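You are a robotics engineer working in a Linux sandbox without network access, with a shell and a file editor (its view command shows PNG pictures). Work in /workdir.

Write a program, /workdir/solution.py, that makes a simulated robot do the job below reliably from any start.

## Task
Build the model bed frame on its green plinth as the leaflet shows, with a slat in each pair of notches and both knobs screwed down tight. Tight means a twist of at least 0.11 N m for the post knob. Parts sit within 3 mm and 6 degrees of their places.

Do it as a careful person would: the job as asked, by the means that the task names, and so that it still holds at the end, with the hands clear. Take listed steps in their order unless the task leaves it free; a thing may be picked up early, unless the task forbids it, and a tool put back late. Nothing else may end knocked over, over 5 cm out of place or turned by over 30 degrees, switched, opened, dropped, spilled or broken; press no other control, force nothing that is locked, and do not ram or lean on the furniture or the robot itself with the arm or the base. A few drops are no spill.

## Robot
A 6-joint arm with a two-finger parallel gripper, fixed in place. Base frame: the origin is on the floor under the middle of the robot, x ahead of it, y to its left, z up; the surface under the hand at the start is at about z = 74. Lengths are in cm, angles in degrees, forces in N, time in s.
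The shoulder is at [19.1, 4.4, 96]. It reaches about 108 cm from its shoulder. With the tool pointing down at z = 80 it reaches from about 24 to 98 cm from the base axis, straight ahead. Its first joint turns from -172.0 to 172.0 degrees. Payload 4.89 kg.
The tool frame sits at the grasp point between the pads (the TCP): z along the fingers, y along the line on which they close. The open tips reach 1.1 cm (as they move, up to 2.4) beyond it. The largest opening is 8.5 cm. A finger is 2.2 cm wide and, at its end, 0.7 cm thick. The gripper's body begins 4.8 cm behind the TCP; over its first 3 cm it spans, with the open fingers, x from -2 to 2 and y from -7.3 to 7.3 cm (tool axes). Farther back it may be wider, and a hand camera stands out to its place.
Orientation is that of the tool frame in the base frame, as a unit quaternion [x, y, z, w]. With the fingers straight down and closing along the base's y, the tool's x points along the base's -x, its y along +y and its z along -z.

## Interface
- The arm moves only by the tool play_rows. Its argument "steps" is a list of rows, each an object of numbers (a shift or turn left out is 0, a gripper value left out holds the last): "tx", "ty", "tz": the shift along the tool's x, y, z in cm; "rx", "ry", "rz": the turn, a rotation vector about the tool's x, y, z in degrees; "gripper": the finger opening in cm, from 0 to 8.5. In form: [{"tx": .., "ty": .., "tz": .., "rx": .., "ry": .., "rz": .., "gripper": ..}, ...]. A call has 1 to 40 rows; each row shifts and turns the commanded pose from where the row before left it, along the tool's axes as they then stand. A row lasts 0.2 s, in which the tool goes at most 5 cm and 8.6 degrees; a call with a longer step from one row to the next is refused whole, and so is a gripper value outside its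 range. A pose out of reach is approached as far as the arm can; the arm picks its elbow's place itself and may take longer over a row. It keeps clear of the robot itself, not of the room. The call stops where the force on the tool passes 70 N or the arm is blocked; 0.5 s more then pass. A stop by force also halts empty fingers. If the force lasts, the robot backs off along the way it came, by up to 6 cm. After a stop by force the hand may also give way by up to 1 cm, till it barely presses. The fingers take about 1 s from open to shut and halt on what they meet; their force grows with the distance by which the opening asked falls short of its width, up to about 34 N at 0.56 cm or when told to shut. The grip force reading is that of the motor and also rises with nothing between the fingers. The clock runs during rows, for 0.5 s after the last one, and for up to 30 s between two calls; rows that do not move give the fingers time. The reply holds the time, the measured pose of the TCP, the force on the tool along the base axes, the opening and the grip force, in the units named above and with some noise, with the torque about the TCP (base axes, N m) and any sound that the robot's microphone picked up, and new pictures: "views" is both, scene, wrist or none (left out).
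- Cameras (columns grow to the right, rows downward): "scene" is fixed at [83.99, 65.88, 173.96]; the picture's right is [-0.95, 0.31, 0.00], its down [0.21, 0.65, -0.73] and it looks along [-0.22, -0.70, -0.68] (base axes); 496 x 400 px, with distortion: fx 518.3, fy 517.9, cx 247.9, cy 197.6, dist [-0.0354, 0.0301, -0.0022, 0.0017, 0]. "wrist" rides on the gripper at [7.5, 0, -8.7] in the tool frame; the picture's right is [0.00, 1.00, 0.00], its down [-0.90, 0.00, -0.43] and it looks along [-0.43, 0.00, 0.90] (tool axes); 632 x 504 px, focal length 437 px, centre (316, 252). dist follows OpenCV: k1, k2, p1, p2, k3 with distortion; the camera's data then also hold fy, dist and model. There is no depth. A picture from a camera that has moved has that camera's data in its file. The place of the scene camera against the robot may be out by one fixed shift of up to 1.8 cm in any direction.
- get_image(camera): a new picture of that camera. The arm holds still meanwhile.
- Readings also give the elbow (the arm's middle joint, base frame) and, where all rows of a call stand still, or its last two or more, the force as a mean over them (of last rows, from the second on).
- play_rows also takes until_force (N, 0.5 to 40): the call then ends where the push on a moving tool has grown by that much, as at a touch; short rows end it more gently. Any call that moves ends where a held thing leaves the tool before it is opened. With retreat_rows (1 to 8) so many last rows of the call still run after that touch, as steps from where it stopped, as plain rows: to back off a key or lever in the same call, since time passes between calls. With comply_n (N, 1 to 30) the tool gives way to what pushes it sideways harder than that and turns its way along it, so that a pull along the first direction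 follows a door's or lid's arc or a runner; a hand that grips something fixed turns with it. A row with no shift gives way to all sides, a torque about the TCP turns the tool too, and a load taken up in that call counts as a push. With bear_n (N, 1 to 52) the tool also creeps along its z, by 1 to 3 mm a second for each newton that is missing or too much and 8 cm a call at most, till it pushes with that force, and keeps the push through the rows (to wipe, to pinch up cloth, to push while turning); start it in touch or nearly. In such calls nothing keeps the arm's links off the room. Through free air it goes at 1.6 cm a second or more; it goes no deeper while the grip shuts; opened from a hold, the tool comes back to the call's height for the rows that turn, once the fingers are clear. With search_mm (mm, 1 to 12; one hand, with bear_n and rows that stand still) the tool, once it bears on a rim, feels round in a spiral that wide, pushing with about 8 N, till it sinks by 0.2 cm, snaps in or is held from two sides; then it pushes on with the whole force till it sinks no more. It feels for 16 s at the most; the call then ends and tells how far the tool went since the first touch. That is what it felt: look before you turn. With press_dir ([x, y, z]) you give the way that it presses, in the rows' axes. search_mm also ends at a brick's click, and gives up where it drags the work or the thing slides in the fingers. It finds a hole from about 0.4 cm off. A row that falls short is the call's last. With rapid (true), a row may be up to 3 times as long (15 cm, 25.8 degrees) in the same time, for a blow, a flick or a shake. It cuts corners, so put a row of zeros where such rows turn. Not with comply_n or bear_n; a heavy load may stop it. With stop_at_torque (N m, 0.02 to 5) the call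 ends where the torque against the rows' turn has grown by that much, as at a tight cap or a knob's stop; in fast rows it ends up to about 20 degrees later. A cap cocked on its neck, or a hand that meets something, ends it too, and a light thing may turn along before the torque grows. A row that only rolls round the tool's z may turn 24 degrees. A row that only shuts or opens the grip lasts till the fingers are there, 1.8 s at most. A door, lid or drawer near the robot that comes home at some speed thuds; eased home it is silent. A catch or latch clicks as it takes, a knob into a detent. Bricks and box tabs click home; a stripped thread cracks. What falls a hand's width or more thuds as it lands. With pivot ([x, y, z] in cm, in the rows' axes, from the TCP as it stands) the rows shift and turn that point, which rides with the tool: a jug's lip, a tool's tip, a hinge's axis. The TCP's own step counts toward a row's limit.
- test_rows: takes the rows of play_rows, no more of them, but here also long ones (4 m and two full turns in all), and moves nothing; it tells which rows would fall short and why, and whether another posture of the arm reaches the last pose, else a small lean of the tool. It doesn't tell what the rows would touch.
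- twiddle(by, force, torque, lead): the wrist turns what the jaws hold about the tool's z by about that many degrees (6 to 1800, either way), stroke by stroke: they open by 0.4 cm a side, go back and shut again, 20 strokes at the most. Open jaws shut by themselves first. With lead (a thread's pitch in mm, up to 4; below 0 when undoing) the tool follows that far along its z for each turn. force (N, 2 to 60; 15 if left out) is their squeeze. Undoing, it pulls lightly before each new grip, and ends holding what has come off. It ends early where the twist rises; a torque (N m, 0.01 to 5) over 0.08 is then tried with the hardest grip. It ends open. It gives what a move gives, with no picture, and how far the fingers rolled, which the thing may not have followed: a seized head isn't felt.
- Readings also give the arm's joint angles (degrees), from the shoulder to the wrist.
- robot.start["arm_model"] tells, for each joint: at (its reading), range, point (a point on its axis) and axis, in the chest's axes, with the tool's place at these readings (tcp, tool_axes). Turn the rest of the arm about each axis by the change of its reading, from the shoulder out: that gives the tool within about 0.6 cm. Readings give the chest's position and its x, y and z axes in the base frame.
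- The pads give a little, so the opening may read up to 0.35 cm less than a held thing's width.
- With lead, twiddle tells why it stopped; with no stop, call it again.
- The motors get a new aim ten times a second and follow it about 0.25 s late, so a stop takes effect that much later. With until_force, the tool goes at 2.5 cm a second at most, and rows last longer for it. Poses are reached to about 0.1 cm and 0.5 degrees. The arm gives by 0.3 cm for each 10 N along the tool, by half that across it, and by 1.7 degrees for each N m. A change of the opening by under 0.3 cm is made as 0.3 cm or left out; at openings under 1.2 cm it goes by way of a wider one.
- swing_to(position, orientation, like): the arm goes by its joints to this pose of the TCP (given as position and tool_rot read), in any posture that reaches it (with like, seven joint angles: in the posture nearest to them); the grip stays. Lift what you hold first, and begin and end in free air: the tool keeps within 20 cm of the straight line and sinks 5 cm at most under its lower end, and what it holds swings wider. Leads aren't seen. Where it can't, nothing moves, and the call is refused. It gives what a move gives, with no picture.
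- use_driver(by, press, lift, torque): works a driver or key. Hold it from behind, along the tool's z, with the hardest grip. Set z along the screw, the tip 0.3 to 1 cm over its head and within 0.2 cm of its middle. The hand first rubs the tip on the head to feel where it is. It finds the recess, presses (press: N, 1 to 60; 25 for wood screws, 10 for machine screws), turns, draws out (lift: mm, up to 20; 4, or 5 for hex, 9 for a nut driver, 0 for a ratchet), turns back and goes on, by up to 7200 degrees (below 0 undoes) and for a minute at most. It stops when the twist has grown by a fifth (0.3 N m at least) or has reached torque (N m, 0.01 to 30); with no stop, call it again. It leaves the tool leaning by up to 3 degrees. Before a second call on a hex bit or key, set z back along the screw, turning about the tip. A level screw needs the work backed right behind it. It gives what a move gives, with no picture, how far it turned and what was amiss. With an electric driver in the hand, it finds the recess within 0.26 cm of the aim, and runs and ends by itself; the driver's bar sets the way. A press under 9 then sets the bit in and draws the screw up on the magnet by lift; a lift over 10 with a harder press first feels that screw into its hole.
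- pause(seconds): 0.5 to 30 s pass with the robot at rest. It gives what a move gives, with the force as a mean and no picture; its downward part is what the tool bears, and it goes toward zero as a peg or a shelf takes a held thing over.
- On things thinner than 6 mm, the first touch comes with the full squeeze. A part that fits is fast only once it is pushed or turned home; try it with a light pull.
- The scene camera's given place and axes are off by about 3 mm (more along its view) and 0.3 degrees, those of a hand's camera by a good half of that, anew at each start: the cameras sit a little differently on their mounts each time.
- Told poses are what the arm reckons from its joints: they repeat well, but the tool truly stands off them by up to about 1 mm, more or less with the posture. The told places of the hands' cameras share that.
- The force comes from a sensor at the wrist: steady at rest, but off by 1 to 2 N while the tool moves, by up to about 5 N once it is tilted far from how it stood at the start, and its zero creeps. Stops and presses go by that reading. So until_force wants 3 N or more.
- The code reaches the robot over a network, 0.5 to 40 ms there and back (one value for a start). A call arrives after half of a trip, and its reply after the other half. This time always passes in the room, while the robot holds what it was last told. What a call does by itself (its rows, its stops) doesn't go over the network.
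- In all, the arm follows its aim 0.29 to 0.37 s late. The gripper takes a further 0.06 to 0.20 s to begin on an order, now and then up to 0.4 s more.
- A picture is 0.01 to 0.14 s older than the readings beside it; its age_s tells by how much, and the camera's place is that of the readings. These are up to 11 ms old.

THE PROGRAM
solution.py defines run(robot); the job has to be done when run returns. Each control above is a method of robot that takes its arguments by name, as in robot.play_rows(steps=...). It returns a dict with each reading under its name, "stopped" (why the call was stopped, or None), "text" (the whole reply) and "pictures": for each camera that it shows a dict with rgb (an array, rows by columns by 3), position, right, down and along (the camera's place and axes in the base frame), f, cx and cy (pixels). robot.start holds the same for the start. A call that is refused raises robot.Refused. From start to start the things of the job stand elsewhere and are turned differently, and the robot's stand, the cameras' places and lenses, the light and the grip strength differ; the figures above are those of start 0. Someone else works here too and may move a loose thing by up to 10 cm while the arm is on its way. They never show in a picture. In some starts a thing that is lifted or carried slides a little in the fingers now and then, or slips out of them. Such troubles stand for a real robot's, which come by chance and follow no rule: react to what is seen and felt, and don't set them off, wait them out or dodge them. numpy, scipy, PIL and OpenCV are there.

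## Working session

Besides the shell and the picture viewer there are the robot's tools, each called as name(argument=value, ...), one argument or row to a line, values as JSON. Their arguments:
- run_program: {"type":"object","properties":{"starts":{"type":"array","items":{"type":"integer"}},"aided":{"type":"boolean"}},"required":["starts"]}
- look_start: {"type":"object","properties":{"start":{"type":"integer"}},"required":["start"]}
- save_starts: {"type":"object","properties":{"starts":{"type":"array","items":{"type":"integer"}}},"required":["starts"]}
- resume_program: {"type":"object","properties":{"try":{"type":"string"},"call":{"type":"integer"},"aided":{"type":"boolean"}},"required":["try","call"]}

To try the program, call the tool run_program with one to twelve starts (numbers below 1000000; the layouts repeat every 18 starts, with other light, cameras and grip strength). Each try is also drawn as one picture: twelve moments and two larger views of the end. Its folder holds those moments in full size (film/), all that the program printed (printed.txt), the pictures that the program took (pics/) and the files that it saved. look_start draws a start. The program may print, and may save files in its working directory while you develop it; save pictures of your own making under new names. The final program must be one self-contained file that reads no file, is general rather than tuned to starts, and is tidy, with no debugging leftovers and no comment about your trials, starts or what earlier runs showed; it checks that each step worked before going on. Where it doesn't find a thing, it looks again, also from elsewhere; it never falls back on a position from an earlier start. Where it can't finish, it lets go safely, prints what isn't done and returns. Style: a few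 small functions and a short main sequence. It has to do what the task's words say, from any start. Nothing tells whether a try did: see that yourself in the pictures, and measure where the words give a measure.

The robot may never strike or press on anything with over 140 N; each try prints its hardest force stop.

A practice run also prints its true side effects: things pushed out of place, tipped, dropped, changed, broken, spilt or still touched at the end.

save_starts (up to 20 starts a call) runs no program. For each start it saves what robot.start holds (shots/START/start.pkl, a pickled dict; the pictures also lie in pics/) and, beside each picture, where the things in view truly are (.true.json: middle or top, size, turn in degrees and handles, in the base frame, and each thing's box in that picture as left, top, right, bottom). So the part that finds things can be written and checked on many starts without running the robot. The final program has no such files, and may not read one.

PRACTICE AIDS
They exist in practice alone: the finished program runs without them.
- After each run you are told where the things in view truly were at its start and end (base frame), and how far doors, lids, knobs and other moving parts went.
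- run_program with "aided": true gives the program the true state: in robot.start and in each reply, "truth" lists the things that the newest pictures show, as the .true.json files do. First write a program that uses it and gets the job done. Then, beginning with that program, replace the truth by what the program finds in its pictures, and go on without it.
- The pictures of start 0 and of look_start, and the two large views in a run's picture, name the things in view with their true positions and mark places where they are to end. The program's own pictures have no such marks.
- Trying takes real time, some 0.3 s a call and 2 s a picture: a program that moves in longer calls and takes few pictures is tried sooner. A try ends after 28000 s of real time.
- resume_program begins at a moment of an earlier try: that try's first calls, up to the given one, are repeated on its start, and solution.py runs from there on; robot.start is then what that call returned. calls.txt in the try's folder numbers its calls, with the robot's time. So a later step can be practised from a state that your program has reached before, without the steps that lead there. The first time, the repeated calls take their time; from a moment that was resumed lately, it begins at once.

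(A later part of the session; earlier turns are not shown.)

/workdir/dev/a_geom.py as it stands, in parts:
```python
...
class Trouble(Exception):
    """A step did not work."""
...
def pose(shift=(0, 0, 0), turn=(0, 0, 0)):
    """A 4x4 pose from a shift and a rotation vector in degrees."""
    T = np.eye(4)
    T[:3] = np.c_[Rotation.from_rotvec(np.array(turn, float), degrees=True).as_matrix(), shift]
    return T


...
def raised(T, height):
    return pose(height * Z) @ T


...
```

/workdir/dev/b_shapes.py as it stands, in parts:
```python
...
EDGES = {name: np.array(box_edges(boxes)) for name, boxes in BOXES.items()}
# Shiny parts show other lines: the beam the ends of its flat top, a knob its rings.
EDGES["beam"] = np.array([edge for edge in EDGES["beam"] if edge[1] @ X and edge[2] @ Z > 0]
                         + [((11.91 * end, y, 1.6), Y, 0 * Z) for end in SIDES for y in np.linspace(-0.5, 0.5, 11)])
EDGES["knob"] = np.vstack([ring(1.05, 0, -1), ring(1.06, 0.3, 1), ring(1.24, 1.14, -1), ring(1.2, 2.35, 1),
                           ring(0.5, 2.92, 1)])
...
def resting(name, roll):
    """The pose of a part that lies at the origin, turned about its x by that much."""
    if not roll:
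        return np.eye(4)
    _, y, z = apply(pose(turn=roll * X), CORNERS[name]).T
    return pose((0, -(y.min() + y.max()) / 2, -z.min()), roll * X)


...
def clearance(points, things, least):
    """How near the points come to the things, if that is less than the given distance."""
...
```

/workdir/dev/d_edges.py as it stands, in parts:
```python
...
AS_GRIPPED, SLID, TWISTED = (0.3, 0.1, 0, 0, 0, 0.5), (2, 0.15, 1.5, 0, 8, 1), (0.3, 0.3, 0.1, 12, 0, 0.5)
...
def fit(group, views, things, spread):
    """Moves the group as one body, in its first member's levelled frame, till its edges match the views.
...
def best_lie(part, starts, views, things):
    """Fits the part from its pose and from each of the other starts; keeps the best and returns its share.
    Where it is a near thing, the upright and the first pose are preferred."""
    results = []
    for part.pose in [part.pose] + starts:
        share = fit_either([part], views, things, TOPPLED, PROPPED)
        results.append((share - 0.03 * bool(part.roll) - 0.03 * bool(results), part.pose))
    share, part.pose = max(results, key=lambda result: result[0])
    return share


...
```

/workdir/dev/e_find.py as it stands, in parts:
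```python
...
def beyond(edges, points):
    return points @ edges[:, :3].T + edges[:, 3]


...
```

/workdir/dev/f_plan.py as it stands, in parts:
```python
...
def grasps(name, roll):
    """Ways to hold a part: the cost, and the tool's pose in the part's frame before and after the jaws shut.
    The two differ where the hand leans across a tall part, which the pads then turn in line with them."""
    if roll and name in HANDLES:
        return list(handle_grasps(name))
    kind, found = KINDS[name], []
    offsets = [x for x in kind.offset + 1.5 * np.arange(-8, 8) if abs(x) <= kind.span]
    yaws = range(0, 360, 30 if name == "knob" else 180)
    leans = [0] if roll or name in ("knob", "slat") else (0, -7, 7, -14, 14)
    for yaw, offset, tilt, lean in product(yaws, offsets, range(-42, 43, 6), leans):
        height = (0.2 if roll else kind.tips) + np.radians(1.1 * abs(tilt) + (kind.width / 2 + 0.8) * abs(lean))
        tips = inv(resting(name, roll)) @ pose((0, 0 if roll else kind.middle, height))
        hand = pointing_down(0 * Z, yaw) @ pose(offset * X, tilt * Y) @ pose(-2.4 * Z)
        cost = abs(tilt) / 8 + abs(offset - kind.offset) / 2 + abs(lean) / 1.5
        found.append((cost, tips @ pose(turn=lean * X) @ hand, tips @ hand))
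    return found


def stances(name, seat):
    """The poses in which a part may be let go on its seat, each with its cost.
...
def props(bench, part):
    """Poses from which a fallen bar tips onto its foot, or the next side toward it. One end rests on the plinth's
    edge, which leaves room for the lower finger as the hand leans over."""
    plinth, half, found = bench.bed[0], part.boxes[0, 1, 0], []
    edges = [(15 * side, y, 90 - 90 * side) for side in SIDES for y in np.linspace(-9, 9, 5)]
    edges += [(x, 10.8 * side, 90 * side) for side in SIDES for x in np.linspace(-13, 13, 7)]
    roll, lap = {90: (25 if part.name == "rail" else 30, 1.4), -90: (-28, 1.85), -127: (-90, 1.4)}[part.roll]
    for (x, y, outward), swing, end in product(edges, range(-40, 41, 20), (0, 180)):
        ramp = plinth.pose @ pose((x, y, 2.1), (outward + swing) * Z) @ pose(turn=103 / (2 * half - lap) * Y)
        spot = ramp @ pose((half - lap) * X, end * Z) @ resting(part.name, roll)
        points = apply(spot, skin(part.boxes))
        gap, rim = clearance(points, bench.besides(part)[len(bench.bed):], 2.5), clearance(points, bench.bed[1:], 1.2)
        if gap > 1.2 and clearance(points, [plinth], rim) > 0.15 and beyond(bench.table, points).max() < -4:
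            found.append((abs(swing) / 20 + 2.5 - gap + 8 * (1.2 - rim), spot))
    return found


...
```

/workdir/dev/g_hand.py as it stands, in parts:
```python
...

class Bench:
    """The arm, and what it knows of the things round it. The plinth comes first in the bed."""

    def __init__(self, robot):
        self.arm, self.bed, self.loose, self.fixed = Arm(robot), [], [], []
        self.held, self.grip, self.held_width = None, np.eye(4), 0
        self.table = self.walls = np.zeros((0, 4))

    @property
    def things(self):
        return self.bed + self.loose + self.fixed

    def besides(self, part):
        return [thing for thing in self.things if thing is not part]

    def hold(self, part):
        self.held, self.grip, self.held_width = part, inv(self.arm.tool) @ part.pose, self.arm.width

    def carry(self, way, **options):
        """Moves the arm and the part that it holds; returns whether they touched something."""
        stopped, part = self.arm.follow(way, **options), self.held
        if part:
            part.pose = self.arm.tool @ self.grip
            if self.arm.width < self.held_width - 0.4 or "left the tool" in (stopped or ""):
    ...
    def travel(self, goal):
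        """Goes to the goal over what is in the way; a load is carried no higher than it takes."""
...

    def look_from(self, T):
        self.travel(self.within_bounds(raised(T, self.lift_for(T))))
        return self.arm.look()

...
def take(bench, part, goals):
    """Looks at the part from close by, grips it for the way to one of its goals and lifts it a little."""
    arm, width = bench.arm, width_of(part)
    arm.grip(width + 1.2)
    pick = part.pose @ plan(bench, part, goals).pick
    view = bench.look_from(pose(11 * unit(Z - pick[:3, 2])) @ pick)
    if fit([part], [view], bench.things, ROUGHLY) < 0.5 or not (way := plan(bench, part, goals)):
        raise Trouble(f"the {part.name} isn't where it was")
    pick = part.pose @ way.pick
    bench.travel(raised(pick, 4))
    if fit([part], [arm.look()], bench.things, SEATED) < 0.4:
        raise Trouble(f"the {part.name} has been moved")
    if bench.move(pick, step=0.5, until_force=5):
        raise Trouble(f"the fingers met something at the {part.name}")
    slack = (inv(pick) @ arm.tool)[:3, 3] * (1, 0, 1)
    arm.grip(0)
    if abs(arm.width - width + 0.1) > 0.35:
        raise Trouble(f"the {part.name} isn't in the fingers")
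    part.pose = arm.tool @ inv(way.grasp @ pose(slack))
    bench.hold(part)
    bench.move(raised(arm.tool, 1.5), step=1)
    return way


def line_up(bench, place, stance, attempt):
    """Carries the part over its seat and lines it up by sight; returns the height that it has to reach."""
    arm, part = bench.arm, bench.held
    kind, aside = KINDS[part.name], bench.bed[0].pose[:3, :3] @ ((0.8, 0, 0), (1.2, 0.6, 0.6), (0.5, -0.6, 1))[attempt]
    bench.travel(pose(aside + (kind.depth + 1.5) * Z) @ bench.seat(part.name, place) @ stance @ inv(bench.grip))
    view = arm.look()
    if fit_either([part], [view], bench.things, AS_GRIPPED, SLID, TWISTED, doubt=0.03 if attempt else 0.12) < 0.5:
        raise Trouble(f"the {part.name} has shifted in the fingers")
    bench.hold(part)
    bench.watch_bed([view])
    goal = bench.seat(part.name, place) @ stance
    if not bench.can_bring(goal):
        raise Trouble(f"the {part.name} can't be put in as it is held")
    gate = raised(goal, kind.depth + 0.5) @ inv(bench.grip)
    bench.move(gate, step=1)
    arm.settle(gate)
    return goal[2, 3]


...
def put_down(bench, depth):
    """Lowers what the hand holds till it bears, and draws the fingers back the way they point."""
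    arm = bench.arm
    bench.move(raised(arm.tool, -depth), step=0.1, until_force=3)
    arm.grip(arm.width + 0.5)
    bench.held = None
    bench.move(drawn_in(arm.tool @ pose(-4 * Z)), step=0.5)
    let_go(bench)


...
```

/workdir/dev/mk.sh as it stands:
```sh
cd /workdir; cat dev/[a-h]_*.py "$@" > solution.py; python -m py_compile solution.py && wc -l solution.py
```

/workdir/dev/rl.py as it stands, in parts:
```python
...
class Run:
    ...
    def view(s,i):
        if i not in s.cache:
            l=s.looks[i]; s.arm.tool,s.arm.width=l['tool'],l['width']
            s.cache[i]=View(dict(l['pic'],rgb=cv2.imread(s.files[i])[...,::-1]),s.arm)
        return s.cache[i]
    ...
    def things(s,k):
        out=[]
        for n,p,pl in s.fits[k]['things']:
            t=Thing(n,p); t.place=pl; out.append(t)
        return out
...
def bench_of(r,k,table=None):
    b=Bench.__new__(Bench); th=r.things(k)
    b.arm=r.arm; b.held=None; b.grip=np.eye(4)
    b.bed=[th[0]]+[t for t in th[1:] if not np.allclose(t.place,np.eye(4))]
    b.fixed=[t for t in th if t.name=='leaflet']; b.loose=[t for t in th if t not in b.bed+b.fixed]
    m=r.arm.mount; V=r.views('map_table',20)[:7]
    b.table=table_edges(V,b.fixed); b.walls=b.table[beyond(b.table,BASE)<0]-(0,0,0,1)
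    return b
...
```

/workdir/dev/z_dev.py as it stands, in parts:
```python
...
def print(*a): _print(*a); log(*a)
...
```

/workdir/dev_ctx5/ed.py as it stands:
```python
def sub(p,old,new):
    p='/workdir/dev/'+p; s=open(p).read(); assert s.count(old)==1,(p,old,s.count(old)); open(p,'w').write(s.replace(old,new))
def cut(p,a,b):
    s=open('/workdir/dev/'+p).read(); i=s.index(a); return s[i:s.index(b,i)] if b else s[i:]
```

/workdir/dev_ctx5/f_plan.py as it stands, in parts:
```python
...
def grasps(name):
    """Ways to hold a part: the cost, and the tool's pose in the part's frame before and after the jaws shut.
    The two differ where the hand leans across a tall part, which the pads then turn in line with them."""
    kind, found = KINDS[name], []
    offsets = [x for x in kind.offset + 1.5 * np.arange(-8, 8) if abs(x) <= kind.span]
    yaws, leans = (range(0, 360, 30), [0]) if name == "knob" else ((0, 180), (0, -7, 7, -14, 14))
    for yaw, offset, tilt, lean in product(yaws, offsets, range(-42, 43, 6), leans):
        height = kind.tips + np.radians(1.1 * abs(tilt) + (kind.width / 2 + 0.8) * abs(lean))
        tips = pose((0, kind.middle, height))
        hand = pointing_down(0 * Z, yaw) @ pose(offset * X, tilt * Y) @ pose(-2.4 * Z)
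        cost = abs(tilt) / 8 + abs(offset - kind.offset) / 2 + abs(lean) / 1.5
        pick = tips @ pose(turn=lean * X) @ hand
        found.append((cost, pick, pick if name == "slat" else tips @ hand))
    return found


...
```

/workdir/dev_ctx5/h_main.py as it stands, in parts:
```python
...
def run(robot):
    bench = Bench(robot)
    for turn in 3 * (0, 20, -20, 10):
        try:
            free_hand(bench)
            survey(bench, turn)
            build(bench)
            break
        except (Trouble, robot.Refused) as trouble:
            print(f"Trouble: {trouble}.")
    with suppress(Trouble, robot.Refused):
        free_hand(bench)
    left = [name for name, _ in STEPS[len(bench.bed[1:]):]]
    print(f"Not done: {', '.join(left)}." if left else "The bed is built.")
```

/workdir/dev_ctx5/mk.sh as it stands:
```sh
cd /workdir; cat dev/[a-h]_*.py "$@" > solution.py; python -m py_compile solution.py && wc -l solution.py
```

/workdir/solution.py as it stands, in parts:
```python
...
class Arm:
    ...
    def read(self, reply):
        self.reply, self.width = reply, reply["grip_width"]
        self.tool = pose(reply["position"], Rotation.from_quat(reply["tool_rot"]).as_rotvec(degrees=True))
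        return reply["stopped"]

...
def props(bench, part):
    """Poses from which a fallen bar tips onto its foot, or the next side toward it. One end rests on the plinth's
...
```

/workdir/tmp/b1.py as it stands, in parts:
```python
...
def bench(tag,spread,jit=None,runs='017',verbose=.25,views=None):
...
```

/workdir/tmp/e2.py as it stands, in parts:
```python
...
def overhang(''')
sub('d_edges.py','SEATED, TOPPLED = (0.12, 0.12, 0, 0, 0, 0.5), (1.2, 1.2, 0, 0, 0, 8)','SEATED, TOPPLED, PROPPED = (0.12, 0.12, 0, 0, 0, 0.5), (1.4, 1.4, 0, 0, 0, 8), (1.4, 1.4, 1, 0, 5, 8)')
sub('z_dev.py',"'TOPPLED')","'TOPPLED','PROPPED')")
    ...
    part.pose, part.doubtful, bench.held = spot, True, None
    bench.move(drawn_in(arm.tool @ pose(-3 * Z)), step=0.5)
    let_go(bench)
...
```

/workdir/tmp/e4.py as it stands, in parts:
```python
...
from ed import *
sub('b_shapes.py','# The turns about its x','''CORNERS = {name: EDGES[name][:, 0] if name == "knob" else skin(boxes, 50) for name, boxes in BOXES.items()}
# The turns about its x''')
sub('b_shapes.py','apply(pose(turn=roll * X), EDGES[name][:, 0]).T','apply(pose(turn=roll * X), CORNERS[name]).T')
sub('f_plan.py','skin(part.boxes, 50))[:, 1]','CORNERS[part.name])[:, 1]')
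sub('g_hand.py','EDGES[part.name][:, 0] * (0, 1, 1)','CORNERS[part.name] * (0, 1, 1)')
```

```bash
cd /workdir; cat > tmp/e.py <<'E'
import sys; sys.path.insert(0,'/workdir/dev')
from ed import *
sub('g_hand.py','arm.tool @ pose(-4 * Z)','arm.tool @ pose(-3 * Z)')
sub('f_plan.py','height = (0.2 if roll else kind.tips) + np.radians','height = kind.tips + np.radians')
sub('f_plan.py',cut('f_plan.py','        gap, rim =','    return found\n\n\ndef stroke_for'),'''        gap = clearance(points, bench.besides(part)[len(bench.bed):], 2.5)
        if gap > 1.2 and clearance(points, bench.bed, 1) > 0.15 and beyond(bench.table, points).max() < -3:
            found.append((abs(swing) / 20 + 2.5 - gap + np.random.uniform(0, 1.5), spot))
''')
sub('g_hand.py','''    bench.travel(raised(pick, 4))
''','''    bench.travel(pose(4 * (part.pose @ inv(resting(part.name, part.roll)))[:3, 2]) @ pick)
''')
sub('g_hand.py','''    def look_from(self, T):
''','''    @property
    def overdue(self):
        return self.arm.reply["time"] > PATIENCE

    def look_from(self, T):
        if self.overdue:
            raise Trouble("the job takes too long")
''')
sub('g_hand.py','''class Bench:
''','''PATIENCE = 2300  # seconds after which the job is given up


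class Bench:
''')
sub('h_main.py','''            print(f"Trouble: {trouble}.")
''','''            print(f"Trouble: {trouble}.")
        if bench.overdue:
            break
''')
E
./py tmp/e.py; grep -v "find \(slat\|knob\|leaflet\|rail\|head\|foot\)" runs/050_start119/log.txt | awk '{t=($1=="#")?$2:$1; if (t<880) print}' | grep "beam\|down\|WIGGLE\|Trouble" | cut -c1-150 | head -40
```

```text
#   99.2    find beam [ 47.13 -19.86  74.19] 39 90
#  216.2    down 0.00 
#  271.1    down -0.04 
#  317.1    down 0.02 
#  370.8    down -0.04 
   386.1 beam
   402.2    examine beam roll 90 [ 47.73 -20.22  75.61] 39 truth [-0.11 -0.72  0.55] yaw -0.3 tilt 0 {0: 0.94, 90: 0.98}
#  435.7    fit take beam ROUGHLY v42 q0.98 [0.02 0.02 0.08] [ 0. -0.  0.] truth [-0.13 -0.73  0.47] yaw -0.3 tilt 0
#  440.2    fit take beam SEATED v43 q1.00 [0. 0. 0.] [ 0. -0.  0.] truth [-0.13 -0.73  0.47] yaw -0.3 tilt 0
   444.4 Trouble: the beam isn't in the fingers.
#  529.7    fit find_parts beam ASKEW v55 q0.88 [-0.15  0.06 -0.68] [-12.9  -2.7   0.2] 
   529.7 beam
   568.8    examine beam roll 0 [ 47.5  -20.16  74.86] 36 truth [ 0.04  0.05 -0.05] yaw -0.4 tilt 0 {0: 0.93, 90: 0.94}
#  592.4    fit take beam ROUGHLY v59 q0.89 [0.04 0.01 0.  ] [ 0.  0. -0.] truth [-0.01  0.04 -0.06] yaw -0.4 tilt 0
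#  594.6    fit take beam SEATED v60 q0.73 [0.03 0.02 0.  ] [-0. -0.  0.] truth [-0.04  0.02 -0.06] yaw -0.4 tilt 0
#  603.8    fit line_up beam AS_GRIPPED v61 q0.70 [0.05 0.02 0.  ] [ 0.   0.  -0.2] truth [-0.05 -0.08 -0.05] yaw 0.0 tilt 0
#  603.8    fit line_up beam SLID v61 q0.95 [-0.63  0.04 -0.49] [ 0.  -0.3  0.1] truth [ 0.64 -0.1   0.44] yaw -0.2 tilt 0
#  603.8    fit line_up beam TWISTED v61 q0.61 [ 0.05  0.   -0.  ] [-0.1  0.   0.1] truth [-0.05 -0.06 -0.05] yaw -0.2 tilt 0
   614.9    WIGGLE -0.03
   618.0    WIGGLE -0.01
   621.0    WIGGLE 0.00
   621.0    down 0.65 NOT IN
#  623.6    fit line_up beam AS_GRIPPED v62 q0.67 [0.29 0.02 0.  ] [-0.   0.   0.5] truth [ 0.26 -0.09  1.23] yaw -0.9 tilt 8
#  623.6    fit line_up beam SLID v62 q0.97 [ 0.74  0.03 -0.06] [ -0.  -10.4  -0.1] truth [ 0.19 -0.1   1.29] yaw -0.3 tilt 8
#  623.6    fit line_up beam TWISTED v62 q0.67 [ 0.29  0.04 -0.01] [ 0.7 -0.   0.5] truth [ 0.26 -0.09  1.24] yaw -0.9 tilt 8
#  633.0    down -0.27 
#  649.2    fit confirm beam SEATED v64 q0.21 [ 0.01  0.01 -0.  ] [-0.   0.   0.1] truth [0.28 0.02 1.81] yaw -0.3 tilt 9
#  649.2    fit confirm beam ASKEW v64 q0.84 [-0.69  0.03 -1.3 ] [-0.2 -9.   0. ] truth [ 1.57 -0.01  2.91] yaw -0.3 tilt 9
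   649.2 Trouble: the beam doesn't sit in its place.
#  739.7    fit find_parts beam ASKEW v76 q0.47 [-0.81 -0.55 -0.46] [ 3.5  0.8 -0.1] 
#  739.7    find beam [ 60.94 -34.54  79.33] 44 0
   739.7 beam
   783.4    examine beam roll 0 [ 60.87 -34.6   80.23] -136 truth [-0.02  0.02 -0.03] yaw -0.2 tilt 9 {0: 0.97, 90: 0.89}
#  812.0    fit take beam ROUGHLY v80 q0.80 [-0.    0.03  0.  ] [ 0.   0.  -0.3] truth [-0.02 -0.01 -0.03] yaw 0.1 tilt 9
#  814.2    fit take beam SEATED v81 q0.84 [ 0.04 -0.    0.01] [-0.  -0.   0.1] truth [-0.06 -0.01 -0.04] yaw -0.1 tilt 9
#  831.7    fit line_up beam AS_GRIPPED v82 q0.79 [ 0.03 -0.    0.  ] [ 0.   0.  -0.3] truth [-0.09 -0.01 -0.04] yaw 0.3 tilt 1
#  831.7    fit line_up beam SLID v82 q0.94 [-0.58  0.05 -0.91] [-0.  -3.  -0.2] truth [ 0.6  -0.06  0.84] yaw 0.1 tilt 1
#  831.7    fit line_up beam TWISTED v82 q0.60 [ 0.03 -0.01 -0.  ] [ 0.2  0.  -0. ] truth [-0.09  0.   -0.04] yaw -0.0 tilt 1
   843.5    WIGGLE -0.46
#  843.5    down 0.27 
```

```bash
cd /workdir; cat > tmp/a.py <<'E'
import sys; sys.path.insert(0,'/workdir/dev')
from rl import *
E0=EDGES['beam'].copy()
for d in sorted(glob.glob('/workdir/runs/043_*')+glob.glob('/workdir/runs/050_*'))[int(sys.argv[1])::2]:
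    if d.endswith(('100','113')): continue
    r=Run(d.split('/')[-1])
    for k,f in enumerate(r.fits):
        if f['kind']=='AS_GRIPPED' and f['things'][f['group'][0]][0]=='beam':
            th=r.things(k); p=th[f['group'][0]]; V=[r.view(f['views'][0])]; p0=p.pose; out=[]
            for w in (0,.03,.06):
                EDGES['beam'][:]=E0; long=abs(E0[:,1,0])>.5; EDGES['beam'][long,0,1]*=(.6-w)/.6
                p.pose=p0; q=fit([p],V,th,AS_GRIPPED); p.pose=p0; q2=fit([p],V,th,SLID); D=(inv(p0)@p.pose)[:3,3]
                out.append('%.2f/%.2f x%5.2f z%5.2f'%(q,q2,D[0],D[2]))
            print(d[-3:],' | '.join(out)); break
E
(timeout 70 ./py tmp/a.py 0 > tmp/o1 2>&1 &  timeout 70 ./py tmp/a.py 1 > tmp/o2 2>&1; wait); cat tmp/o1 tmp/o2
```

```text
102 0.75/1.00 x 0.01 z-0.87 | 0.97/0.99 x 0.01 z-0.32 | 0.96/0.97 x 0.01 z 0.23
104 0.79/0.97 x 0.03 z-0.10 | 0.90/0.99 x 0.05 z-0.25 | 0.93/0.97 x-0.52 z 0.28
106 0.67/0.97 x 0.02 z-0.77 | 0.92/0.94 x-0.65 z-0.37 | 0.95/0.94 x-0.03 z 0.07
t96 0.99/0.97 x 0.44 z 0.17 | 0.83/0.98 x 0.05 z 0.61 | 0.76/0.95 x 0.40 z 1.03
t98 0.94/0.92 x-0.92 z 0.02 | 0.81/0.91 x-0.11 z 0.44 | 0.64/0.88 x-0.11 z 0.88
108 0.99/0.97 x-0.49 z 0.14 | 0.81/0.97 x-0.47 z 0.62 | 0.72/0.95 x-0.46 z 1.08
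110 1.00/0.98 x 0.03 z 0.15 | 0.80/0.92 x 0.78 z 0.62 | 0.59/0.85 x 0.20 z 1.10
112 0.95/0.98 x 0.10 z-0.58 | 1.00/0.87 x-0.54 z 0.18 | 0.92/0.97 x 0.05 z 0.26
114 0.80/1.00 x 0.03 z-0.18 | 0.83/0.97 x 0.05 z 0.24 | 0.74/0.93 x 0.09 z 0.64
116 1.00/0.96 x-0.93 z-0.17 | 1.00/1.00 x-0.12 z 0.20 | 0.81/0.97 x-0.19 z 0.66
118 0.99/0.94 x-0.75 z 0.11 | 0.83/0.94 x-0.73 z 0.57 | 0.55/0.86 x-0.22 z 1.02
101 0.75/0.92 x 0.00 z-0.45 | 0.90/0.93 x 0.10 z-0.05 | 0.87/0.92 x 0.08 z 0.50
103 0.76/0.91 x 0.45 z-0.50 | 0.92/0.99 x 0.05 z 0.02 | 0.85/0.96 x 0.03 z 0.54
105 0.76/1.00 x 0.11 z-0.05 | 0.85/1.00 x 0.16 z 0.36 | 0.97/0.98 x 0.09 z 0.96
107 0.85/0.97 x 0.06 z-0.55 | 0.89/0.96 x 0.06 z 0.03 | 0.82/0.96 x 0.05 z 0.57
t97 1.00/0.98 x-0.06 z 0.23 | 1.00/0.97 x-0.03 z 0.64 | 0.59/0.97 x-0.10 z 0.98
t99 0.80/0.97 x 0.07 z-0.02 | 0.90/0.95 x 0.04 z 0.42 | 0.80/0.93 x 0.03 z 0.89
109 1.00/1.00 x 0.01 z 0.17 | 0.84/0.88 x-0.23 z 0.64 | 0.60/0.95 x-0.01 z 1.08
111 0.65/0.91 x 0.12 z-0.73 | 0.88/0.93 x 0.06 z-0.49 | 0.96/0.95 x-0.00 z-0.23
115 0.87/1.00 x-0.03 z-0.07 | 0.95/0.97 x-0.02 z 0.39 | 0.69/0.96 x-0.01 z 0.85
117 0.79/1.00 x-0.01 z-0.79 | 1.00/1.00 x 0.00 z-0.26 | 0.99/1.00 x 0.02 z 0.29
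119 0.00/0.00 x-0.00 z-0.01 | 0.00/0.00 x 0.00 z 0.01 | 0.00/0.00 x 0.00 z 0.02
```

```bash
cd /workdir; cat > tmp/e.py <<'E'
import sys; sys.path.insert(0,'/workdir/dev')
from ed import *
sub('b_shapes.py','''EDGES["knob"] = np.vstack(''','''EDGES["beam"][:, 0, 1] *= 0.95
EDGES["knob"] = np.vstack(''')
sub('b_shapes.py','the beam the ends of its flat top, a knob its rings.','the beam the rim of its flat top, a knob its rings.')
sub('g_hand.py','doubt=0.03 if attempt else 0.12)','doubt=0.03 if attempt else 0.2)')
sub('d_edges.py','''    results = []
    for part.pose in''','''    results, doubt = [], 0.15 if part.name == "beam" else 0.03
    for part.pose in''')
sub('d_edges.py','share - 0.03 * bool(part.roll) - 0.03 * bool(results)','share - doubt * bool(part.roll) - 0.03 * bool(results)')
E
./py tmp/e.py; sh dev/mk.sh; awk 'length>120' solution.py; grep -n "open(\|pickle\|truth\|import " solution.py; cat > tmp/a.py <<'E'
import sys,re,ast; sys.path.insert(0,'/workdir/dev')
from rl import *
s=open('/workdir/solution.py').read()
names={n.name for n in ast.walk(ast.parse(s)) if isinstance(n,(ast.FunctionDef,ast.ClassDef))}|set(re.findall(r'\b[A-Z_]{3,}\b',s))
print('unused',[n for n in names if len(re.findall(r'\b%s\b'%n,s))<2])
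r=Run('048_start100'); k=[k for k,f in enumerate(r.fits) if f['why'][0]=='take'][0]; b=bench_of(r,k)
p=[t for t in b.loose if t.name=='rail'][0]; print(len(props(b,p)),p.roll,(p.pose@inv(resting(p.name,p.roll)))[:3,2])
p=[t for t in b.loose if t.name=='slat'][0]; print((p.pose@inv(resting(p.name,p.roll)))[:3,2])
E
timeout 40 ./py tmp/a.py; tail -22 solution.py
```

```text
1207 solution.py
6:from collections import Counter, namedtuple
7:from contextlib import suppress
8:from functools import cached_property, lru_cache, partial
9:from itertools import product
11:import cv2
12:import numpy as np
13:from numpy.linalg import inv, norm
14:from scipy.spatial.transform import Rotation
unused ['BORDER_REPLICATE', 'RETR_EXTERNAL', 'run', 'INTER_CUBIC', 'WARP_INVERSE_MAP', 'CHAIN_APPROX_SIMPLE']
54 90 [0.015 0.011 1.   ]
[0. 0. 1.]
        confirm(bench, part, place)
        part.place = place
        bench.loose.remove(part)
        bench.bed.append(part)


def run(robot):
    bench = Bench(robot)
    for turn in 3 * (0, 20, -20, 10):
        try:
            free_hand(bench)
            survey(bench, turn)
            build(bench)
            break
        except (Trouble, robot.Refused) as trouble:
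            print(f"Trouble: {trouble}.")
        if bench.overdue:
            break
    with suppress(Trouble, robot.Refused):
        free_hand(bench)
    left = [name for name, _ in STEPS[len(bench.bed[1:]):]]
    print(f"Not done: {', '.join(left)}." if left else "The bed is built.")
```

```bash
cd /workdir; grep -c "partial" solution.py; sed -i 's/cached_property, lru_cache, partial/cached_property, lru_cache/' dev/a_geom.py; sh dev/mk.sh; grep -c "partial" solution.py; for n in Counter namedtuple suppress cached_property lru_cache product; do grep -c $n solution.py; done | tr '\n' ' '
```

```text
1
1207 solution.py
0
2 4 2 2 5 16 
```

run_program(
  starts=[120,121,122,123,124,125,126,127,128,129],
)

```text
start 120: the program ran to its end; ended at 1319 s after 318 calls; force stops 0; side effects: none; picture: runs/051_start120/film.png
truly, at the start (base frame, cm): model plinth middle [65.2, -41.1, 74.9], turned -141.0 degrees; model headboard middle [90.0, -18.2, 80.8], turned -135.0 degrees; model footboard middle [45.7, -51.2, 77.6], turned 47.0 degrees; side rail middle [81.0, -26.6, 75.5], turned 134.0 degrees; side rail middle [83.0, -21.2, 75.5], turned 130.0 degrees; center beam middle [55.9, -25.9, 74.8], turned -141.0 degrees; bed slat middle [39.7, -53.4, 74.4], turned -128.0 degrees; bed slat middle [35.3, -59.2, 74.4], turned -151.0 degrees; bed slat middle [25.0, -64.7, 74.4], turned -126.0 degrees; bed slat middle [59.6, -75.4, 74.4], turned -133.0 degrees; bed slat middle [48.1, -76.4, 74.4], turned 80.0 degrees; bed slat middle [66.8, -64.4, 74.4], turned 122.0 degrees; post knob middle [100.6, -17.5, 75.4], turned 125.0 degrees; post knob middle [67.1, -9.7, 75.4], turned -146.0 degrees
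truly, at the end (base frame, cm): model plinth middle [65.2, -41.1, 74.9], turned -141.0 degrees; model headboard middle [56.1, -48.6, 81.8], turned 39.0 degrees; model footboard middle [74.3, -33.6, 78.6], turned -141.0 degrees; side rail middle [69.9, -46.9, 79.5], turned 39.0 degrees; side rail middle [60.5, -35.2, 79.5], turned -141.0 degrees; center beam middle [65.2, -41.0, 78.4], turned -141.0 degrees; bed slat middle [58.6, -46.5, 79.6], turned -141.0 degrees; bed slat middle [61.2, -44.3, 79.6], turned -141.0 degrees; bed slat middle [63.9, -42.1, 79.6], turned -141.0 degrees; bed slat middle [71.8, -35.7, 79.6], turned -141.0 degrees; bed slat middle [66.5, -40.0, 79.6], turned -141.0 degrees; bed slat middle [69.1, -37.9, 79.6], turned 39.0 degrees; post knob middle [50.4, -42.8, 89.0], turned 169.0 degrees; post knob middle [60.6, -55.2, 89.0], turned -102.0 degrees
The bed is built.

start 121: the program ran to its end; ended at 1370 s after 342 calls; force stops 0; side effects: none; picture: runs/051_start121/film.png
truly, at the start (base frame, cm): model plinth middle [68.9, -29.3, 74.9], turned -135.0 degrees; model headboard middle [97.6, -12.0, 80.8], turned 41.0 degrees; model footboard middle [53.4, -45.3, 77.6], turned 47.0 degrees; side rail middle [79.7, -14.9, 75.5], turned 134.0 degrees; side rail middle [80.5, -7.6, 75.5], turned 130.0 degrees; center beam middle [47.2, -27.3, 74.8], turned -143.0 degrees; bed slat middle [38.3, -42.7, 74.4], turned -145.0 degrees; bed slat middle [21.5, -50.3, 74.4], turned -76.0 degrees; bed slat middle [34.1, -55.6, 74.4], turned -41.0 degrees; bed slat middle [72.6, -49.2, 74.4], turned 150.0 degrees; bed slat middle [44.3, -52.2, 74.4], turned -49.0 degrees; bed slat middle [47.8, -62.8, 74.4],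 turned -43.0 degrees; post knob middle [105.7, -22.6, 75.4], turned -168.0 degrees; post knob middle [84.9, 13.6, 75.4], turned -81.0 degrees
truly, at the end (base frame, cm): model plinth middle [68.9, -29.3, 74.9], turned -135.0 degrees; model headboard middle [60.6, -37.6, 81.8], turned 45.0 degrees; model footboard middle [77.3, -21.1, 78.6], turned -135.0 degrees; side rail middle [63.6, -24.0, 79.5], turned -135.0 degrees; side rail middle [74.2, -34.7, 79.5], turned 45.0 degrees; center beam middle [69.0, -29.3, 78.4], turned -135.0 degrees; bed slat middle [65.3, -33.0, 79.6], turned -135.0 degrees; bed slat middle [62.9, -35.4, 79.6], turned 45.0 degrees; bed slat middle [67.7, -30.5, 79.6], turned -135.0 degrees; bed slat middle [74.9, -23.4, 79.6], turned 45.0 degrees; bed slat middle [70.2, -28.2, 79.6], turned -135.0 degrees; bed slat middle [72.6, -25.8, 79.6], turned -135.0 degrees; post knob middle [54.4, -32.5, 89.0], turned -120.0 degrees; post knob middle [65.8, -43.8, 89.0], turned -33.0 degrees
The bed is built.

start 122: the program ran to its end; ended at 1676 s after 414 calls; force stops 0; side effects: none; picture: runs/051_start122/film.png
truly, at the start (base frame, cm): model plinth middle [68.7, -42.7, 74.9], turned -148.0 degrees; model headboard middle [88.7, -6.5, 80.8], turned -129.0 degrees; model footboard middle [52.5, -59.4, 77.6], turned 52.0 degrees; side rail middle [80.6, -24.9, 75.5], turned 131.0 degrees; side rail middle [81.5, -13.5, 75.5], turned 143.0 degrees; center beam middle [49.1, -33.9, 74.8], turned -154.0 degrees; bed slat middle [37.4, -53.7, 74.4], turned -133.0 degrees; bed slat middle [32.4, -55.9, 74.4], turned -126.0 degrees; bed slat middle [23.1, -62.2, 74.4], turned 3.0 degrees; bed slat middle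 [50.7, -67.1, 74.4], turned -139.0 degrees; bed slat middle [45.7, -68.1, 74.4], turned -134.0 degrees; bed slat middle [42.9, -71.5, 74.4], turned -140.0 degrees; post knob middle [66.1, -10.9, 75.4], turned 137.0 degrees; post knob middle [65.4, -18.2, 75.4], turned -47.0 degrees
truly, at the end (base frame, cm): model plinth middle [68.7, -42.7, 74.9], turned -148.0 degrees; model headboard middle [58.7, -49.0, 81.8], turned 33.0 degrees; model footboard middle [78.6, -36.4, 78.6], turned -148.0 degrees; side rail middle [64.7, -36.3, 79.5], turned -148.0 degrees; side rail middle [72.7, -49.0, 79.5], turned 32.0 degrees; center beam middle [68.7, -42.7, 78.4], turned -148.0 degrees; bed slat middle [67.3, -43.6, 79.6], turned -148.0 degrees; bed slat middle [61.5, -47.2, 79.6], turned -148.0 degrees; bed slat middle [64.4, -45.4, 79.6], turned 32.0 degrees; bed slat middle [75.9, -38.1, 79.6], turned -148.0 degrees; bed slat middle [70.1, -41.7, 79.6], turned -148.0 degrees; bed slat middle [73.0, -39.9, 79.6], turned -148.0 degrees; post knob middle [62.5, -56.1, 89.0], turned 172.0 degrees; post knob middle [53.8, -42.6, 89.0], turned -9.0 degrees
Trouble: the slat has slipped.
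The bed is built.

start 123: the program ran to its end; ended at 1320 s after 318 calls; force stops 0; side effects: none; picture: runs/051_start123/film.png
truly, at the start (base frame, cm): model plinth middle [72.4, -40.1, 74.9], turned -149.0 degrees; model headboard middle [95.5, -16.3, 80.8], turned -130.0 degrees; model footboard middle [57.4, -61.9, 77.6], turned -119.0 degrees; side rail middle [85.4, -21.8, 75.5], turned 135.0 degrees; side rail middle [94.0, -3.2, 75.5], turned 141.0 degrees; center beam middle [62.5, -17.5, 74.8], turned 30.0 degrees; bed slat middle [39.8, -48.2, 74.4], turned -137.0 degrees; bed slat middle [35.5, -73.0, 74.4], turned -67.0 degrees; bed slat middle [46.8, -32.9, 74.4], turned 158.0 degrees; bed slat middle [32.4, -56.1, 74.4], turned 23.0 degrees; bed slat middle [48.4, -64.1, 74.4], turned -141.0 degrees; bed slat middle [46.4, -69.2, 74.4], turned -134.0 degrees; post knob middle [92.1, -22.5, 75.4], turned -98.0 degrees; post knob middle [79.7, -2.6, 75.4], turned 73.0 degrees
truly, at the end (base frame, cm): model plinth middle [72.4, -40.1, 74.9], turned -149.0 degrees; model headboard middle [62.4, -46.3, 81.8], turned 32.0 degrees; model footboard middle [82.5, -34.0, 78.6], turned -149.0 degrees; side rail middle [76.4, -46.5, 79.5], turned 31.0 degrees; side rail middle [68.6, -33.7, 79.5], turned -149.0 degrees; center beam middle [72.5, -40.1, 78.4], turned 31.0 degrees; bed slat middle [68.1, -42.7, 79.6], turned -149.0 degrees; bed slat middle [76.8, -37.5, 79.6], turned 31.0 degrees; bed slat middle [65.2, -44.5, 79.6], turned 32.0 degrees; bed slat middle [71.0, -41.0, 79.6], turned 31.0 degrees; bed slat middle [73.9, -39.2, 79.6], turned -148.0 degrees; bed slat middle [79.7, -35.7, 79.6], turned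 -149.0 degrees; post knob middle [57.6, -39.8, 89.0], turned -62.0 degrees; post knob middle [66.0, -53.5, 89.0], turned 105.0 degrees
The bed is built.

start 124: the program ran to its end; ended at 1328 s after 330 calls; force stops 0; side effects: none; picture: runs/051_start124/film.png
truly, at the start (base frame, cm): model plinth middle [72.5, -32.9, 74.9], turned -135.0 degrees; model headboard middle [109.4, -20.0, 80.8], turned 57.0 degrees; model footboard middle [68.7, -66.0, 77.6], turned 37.0 degrees; side rail middle [91.8, -21.7, 75.5], turned 132.0 degrees; side rail middle [97.2, -18.5, 75.5], turned 135.0 degrees; center beam middle [56.4, -24.1, 74.8], turned 35.0 degrees; bed slat middle [57.2, -51.2, 74.4], turned -110.0 degrees; bed slat middle [40.5, -47.5, 74.4], turned -121.0 degrees; bed slat middle [29.0, -56.0, 74.4], turned -118.0 degrees; bed slat middle [73.5, -53.7, 74.4], turned 139.0 degrees; bed slat middle [42.8, -70.8, 74.4], turned -53.0 degrees; bed slat middle [56.6, -65.8, 74.4], turned -149.0 degrees; post knob middle [76.0, -3.2, 75.4], turned 71.0 degrees; post knob middle [83.4, 2.3, 75.4], turned 164.0 degrees
truly, at the end (base frame, cm): model plinth middle [72.5, -32.9, 74.9], turned -135.0 degrees; model headboard middle [64.1, -41.2, 81.8], turned 45.0 degrees; model footboard middle [80.9, -24.7, 78.6], turned -135.0 degrees; side rail middle [77.8, -38.3, 79.5], turned 45.0 degrees; side rail middle [67.2, -27.6, 79.5], turned -135.0 degrees; center beam middle [72.6, -32.9, 78.4], turned 45.0 degrees; bed slat middle [71.3, -34.2, 79.6], turned -135.0 degrees; bed slat middle [66.4, -39.0, 79.6], turned -135.0 degrees; bed slat middle [68.9, -36.5, 79.6], turned 45.0 degrees; bed slat middle [78.5, -27.0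, 79.6], turned 45.0 degrees; bed slat middle [73.7, -31.8, 79.6], turned 45.0 degrees; bed slat middle [76.1, -29.4, 79.6], turned -135.0 degrees; post knob middle [69.3, -47.4, 89.0], turned 118.0 degrees; post knob middle [58.0, -36.0, 89.0], turned -147.0 degrees
The bed is built.

start 125: the program ran to its end; ended at 1505 s after 375 calls; force stops 0; side effects: none; picture: runs/051_start125/film.png
truly, at the start (base frame, cm): model plinth middle [69.7, -40.1, 74.9], turned -134.0 degrees; model headboard middle [96.3, -33.9, 80.8], turned 45.0 degrees; model footboard middle [55.9, -55.5, 77.6], turned 44.0 degrees; side rail middle [104.1, -16.5, 75.5], turned -11.0 degrees; side rail middle [82.8, -48.3, 75.5], turned 45.0 degrees; center beam middle [49.2, -39.6, 74.8], turned -134.0 degrees; bed slat middle [35.2, -64.0, 74.4], turned -155.0 degrees; bed slat middle [41.8, -57.1, 74.4], turned -117.0 degrees; bed slat middle [53.4, -30.7, 74.4], turned 134.0 degrees; bed slat middle [60.6, -68.2, 74.4], turned -131.0 degrees; bed slat middle [55.5, -71.4, 74.4], turned -153.0 degrees; bed slat middle [43.9, -82.5, 74.4], turned 110.0 degrees; post knob middle [88.7, -23.2, 75.4], turned -152.0 degrees; post knob middle [82.2, -16.0, 75.4], turned -136.0 degrees
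truly, at the end (base frame, cm): model plinth middle [69.7, -40.1, 74.9], turned -134.0 degrees; model headboard middle [61.5, -48.5, 81.8], turned 46.0 degrees; model footboard middle [78.0, -31.7, 78.6], turned -134.0 degrees; side rail middle [64.3, -34.9, 79.5], turned -134.0 degrees; side rail middle [75.1, -45.4, 79.5], turned 46.0 degrees; center beam middle [69.8, -40.2, 78.4], turned -134.0 degrees; bed slat middle [68.5, -41.4, 79.6], turned -134.0 degrees; bed slat middle [66.1, -43.8, 79.6], turned -135.0 degrees; bed slat middle [63.8, -46.2, 79.6], turned 45.0 degrees; bed slat middle [73.3, -36.5, 79.6], turned -134.0 degrees; bed slat middle [70.9, -39.0, 79.6], turned -134.0 degrees; bed slat middle [75.6, -34.1, 79.6], turned -134.0 degrees; post knob middle [55.3, -43.5, 89.0], turned -114.0 degrees; post knob middle [66.7, -54.6, 89.0], turned -87.0 degrees
Trouble: the slat has slipped.
The bed is built.

start 126: the program ran to its end; ended at 1304 s after 327 calls; force stops 0; side effects: none; picture: runs/051_start126/film.png
truly, at the start (base frame, cm): model plinth middle [60.9, -37.0, 74.9], turned -49.0 degrees; model headboard middle [91.3, -9.7, 80.8], turned -128.0 degrees; model footboard middle [39.0, -41.1, 77.6], turned -121.0 degrees; side rail middle [78.0, -22.6, 75.5], turned 137.0 degrees; side rail middle [82.9, -18.3, 75.5], turned 126.0 degrees; center beam middle [48.4, -22.0, 74.8], turned -139.0 degrees; bed slat middle [23.8, -42.6, 74.4], turned 92.0 degrees; bed slat middle [27.2, -66.6, 74.4], turned -138.0 degrees; bed slat middle [38.3, -23.6, 74.4], turned -45.0 degrees; bed slat middle [51.6, -56.6, 74.4], turned 63.0 degrees; bed slat middle [39.3, -69.2, 74.4], turned -138.0 degrees; bed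 slat middle [29.9, -53.1, 74.4], turned -30.0 degrees; post knob middle [71.5, 1.5, 75.4], turned 132.0 degrees; post knob middle [80.2, 0.0, 75.4], turned -129.0 degrees
truly, at the end (base frame, cm): model plinth middle [60.9, -37.0, 74.9], turned -49.0 degrees; model headboard middle [53.2, -28.1, 81.8], turned -49.0 degrees; model footboard middle [68.6, -45.9, 78.6], turned 131.0 degrees; side rail middle [55.2, -41.9, 79.5], turned -49.0 degrees; side rail middle [66.6, -32.1, 79.5], turned 131.0 degrees; center beam middle [60.9, -37.1, 78.4], turned 131.0 degrees; bed slat middle [57.6, -33.2, 79.6], turned 131.0 degrees; bed slat middle [62.0, -38.3, 79.6], turned 130.0 degrees; bed slat middle [55.3, -30.6, 79.6], turned -49.0 degrees; bed slat middle [64.2, -40.9, 79.6], turned 130.0 degrees; bed slat middle [66.5, -43.5, 79.6], turned 131.0 degrees; bed slat middle [59.8, -35.7, 79.6], turned 130.0 degrees; post knob middle [46.7, -32.8, 89.0], turned 88.0 degrees; post knob middle [58.8, -22.3, 89.0], turned -179.0 degrees
The bed is built.

start 127: the program ran to its end; ended at 1728 s after 439 calls; force stops 0; side effects: none; picture: runs/051_start127/film.png
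truly, at the start (base frame, cm): model plinth middle [64.9, -32.2, 74.9], turned 142.0 degrees; model headboard middle [91.3, -20.5, 80.8], turned -142.0 degrees; model footboard middle [43.8, -45.4, 77.6], turned 138.0 degrees; side rail middle [74.6, -17.2, 75.5], turned 136.0 degrees; side rail middle [95.5, -5.4, 75.5], turned 146.0 degrees; center beam middle [46.0, -20.5, 74.8], turned -147.0 degrees; bed slat middle [35.3, -40.0, 74.4], turned 126.0 degrees; bed slat middle [27.9, -47.1, 74.4], turned 45.0 degrees; bed slat middle [28.4, -57.0, 74.4], turned -140.0 degrees; bed slat middle [43.0, -67.4, 74.4], turned 46.0 degrees; bed slat middle [51.6, -55.5, 74.4], turned 47.0 degrees; bed slat middle [19.6, -61.5, 74.4], turned -158.0 degrees; post knob middle [64.8, 2.9, 75.4], turned -154.0 degrees; post knob middle [62.3, -3.0, 75.4], turned -154.0 degrees
truly, at the end (base frame, cm): model plinth middle [64.9, -32.2, 74.9], turned 142.0 degrees; model headboard middle [55.5, -25.1, 81.8], turned -38.0 degrees; model footboard middle [74.3, -39.4, 78.6], turned 142.0 degrees; side rail middle [60.3, -38.2, 79.5], turned -37.0 degrees; side rail middle [69.5, -26.3, 79.5], turned 142.0 degrees; center beam middle [64.9, -32.3, 78.4], turned 142.0 degrees; bed slat middle [58.2, -27.1, 79.6], turned 142.0 degrees; bed slat middle [60.8, -29.1, 79.6], turned -38.0 degrees; bed slat middle [63.6, -31.2, 79.6], turned 142.0 degrees; bed slat middle [71.7, -37.4, 79.6], turned -38.0 degrees; bed slat middle [68.9, -35.3, 79.6], turned -38.0 degrees; bed slat middle [66.2, -33.3, 79.6], turned 142.0 degrees; post knob middle [59.9, -18.3, 89.0], turned 6.0 degrees
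Trouble: the footboard has slipped.
Trouble: the knob has slipped.
The bed is built.

start 128: the program ran to its end; ended at 2207 s after 543 calls; force stops 0; side effects: none; picture: runs/051_start128/film.png
truly, at the start (base frame, cm): model plinth middle [71.3, -44.4, 74.9], turned 139.0 degrees; model headboard middle [100.2, -27.4, 80.8], turned -134.0 degrees; model footboard middle [49.9, -54.0, 77.6], turned -113.0 degrees; side rail middle [81.0, -31.3, 75.5], turned 130.0 degrees; side rail middle [87.6, -30.2, 75.5], turned 138.0 degrees; center beam middle [62.2, -23.1, 74.8], turned -136.0 degrees; bed slat middle [41.2, -58.5, 74.4], turned -129.0 degrees; bed slat middle [28.2, -73.5, 74.4], turned -138.0 degrees; bed slat middle [30.5, -66.2, 74.4], turned -110.0 degrees; bed slat middle [67.6, -72.8, 74.4], turned 51.0 degrees; bed slat middle [53.5, -76.0, 74.4], turned -108.0 degrees; bed slat middle [37.4, -60.9, 74.4], turned -136.0 degrees; post knob middle [91.5, -15.8, 75.4], turned -1.0 degrees; post knob middle [88.2, -5.5, 75.4], turned -119.0 degrees
truly, at the end (base frame, cm): model plinth middle [71.3, -44.4, 74.9], turned 139.0 degrees; model headboard middle [62.4, -36.7, 81.8], turned -41.0 degrees; model footboard middle [80.2, -52.1, 78.6], turned 139.0 degrees; side rail middle [66.3, -50.1, 79.5], turned -41.0 degrees; side rail middle [76.2, -38.8, 79.5], turned 139.0 degrees; center beam middle [71.3, -44.4, 78.4], turned -41.0 degrees; bed slat middle [67.5, -41.1, 79.6], turned 139.0 degrees; bed slat middle [72.6, -45.6, 79.6], turned 139.0 degrees; bed slat middle [70.0, -43.3, 79.6], turned -41.0 degrees; bed slat middle [77.7, -50.0, 79.6], turned -41.0 degrees; bed slat middle [75.1, -47.8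, 79.6], turned 139.0 degrees; bed slat middle [64.9, -38.8, 79.6], turned 139.0 degrees; post knob middle [67.1, -30.2, 89.0], turned -43.0 degrees; post knob middle [56.6, -42.3, 89.0], turned -155.0 degrees
Trouble: the slat has slipped.
Trouble: the slat has slipped.
Trouble: the slat has slipped.
Trouble: the slat has slipped.
The bed is built.

start 129: the program ran to its end; ended at 1296 s after 330 calls; force stops 0; side effects: none; picture: runs/051_start129/film.png
truly, at the start (base frame, cm): model plinth middle [66.1, -34.0, 74.9], turned -136.0 degrees; model headboard middle [93.6, -4.2, 80.8], turned 10.0 degrees; model footboard middle [51.8, -47.2, 77.6], turned 45.0 degrees; side rail middle [77.4, -16.8, 75.5], turned 141.0 degrees; side rail middle [79.5, -10.0, 75.5], turned -41.0 degrees; center beam middle [52.1, -21.7, 74.8], turned -133.0 degrees; bed slat middle [41.9, -46.3, 74.4], turned 38.0 degrees; bed slat middle [55.8, -24.1, 74.4], turned 142.0 degrees; bed slat middle [31.6, -48.9, 74.4], turned -124.0 degrees; bed slat middle [60.1, -61.5, 74.4], turned 145.0 degrees; bed slat middle [50.3, -75.7, 74.4], turned 72.0 degrees; bed slat middle [44.8, -64.9, 74.4], turned 120.0 degrees; post knob middle [89.8, -20.4, 75.4], turned -130.0 degrees; post knob middle [80.0, 3.6, 75.4], turned -89.0 degrees
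truly, at the end (base frame, cm): model plinth middle [66.1, -34.0, 74.9], turned -136.0 degrees; model headboard middle [57.6, -42.1, 81.8], turned 44.0 degrees; model footboard middle [74.7, -25.8, 78.6], turned -136.0 degrees; side rail middle [71.3, -39.4, 79.5], turned 44.0 degrees; side rail middle [61.0, -28.5, 79.5], turned -136.0 degrees; center beam middle [66.2, -33.9, 78.4], turned -136.0 degrees; bed slat middle [64.9, -35.1, 79.6], turned 44.0 degrees; bed slat middle [62.5, -37.5, 79.6], turned -136.0 degrees; bed slat middle [60.0, -39.8, 79.6], turned -136.0 degrees; bed slat middle [69.8, -30.4, 79.6], turned 44.0 degrees; bed slat middle [72.3, -28.1, 79.6], turned -136.0 degrees; bed slat middle [67.4, -32.8, 79.6], turned 44.0 degrees; post knob middle [51.6, -36.9, 89.0], turned -86.0 degrees; post knob middle [62.7, -48.4, 89.0], turned -45.0 degrees
The bed is built.
```

```bash
wc -l /workdir/solution.py; ls /workdir/runs/051_start127/ /workdir/runs/051_start127/film | head -40; tail -5 /workdir/runs/051_start127/printed.txt
```

```text
1207 /workdir/solution.py
/workdir/runs/051_start127/:
calls.txt
film
film.png
pics
printed.txt
solution.py

/workdir/runs/051_start127/film:
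00_0s.png
01_41s.png
02_67s.png
03_159s.png
04_261s.png
05_340s.png
06_506s.png
07_639s.png
08_900s.png
09_1310s.png
10_1491s.png
11_1728s.png
Trouble: the footboard has slipped.
Trouble: the knob has slipped.
The bed is built.
```

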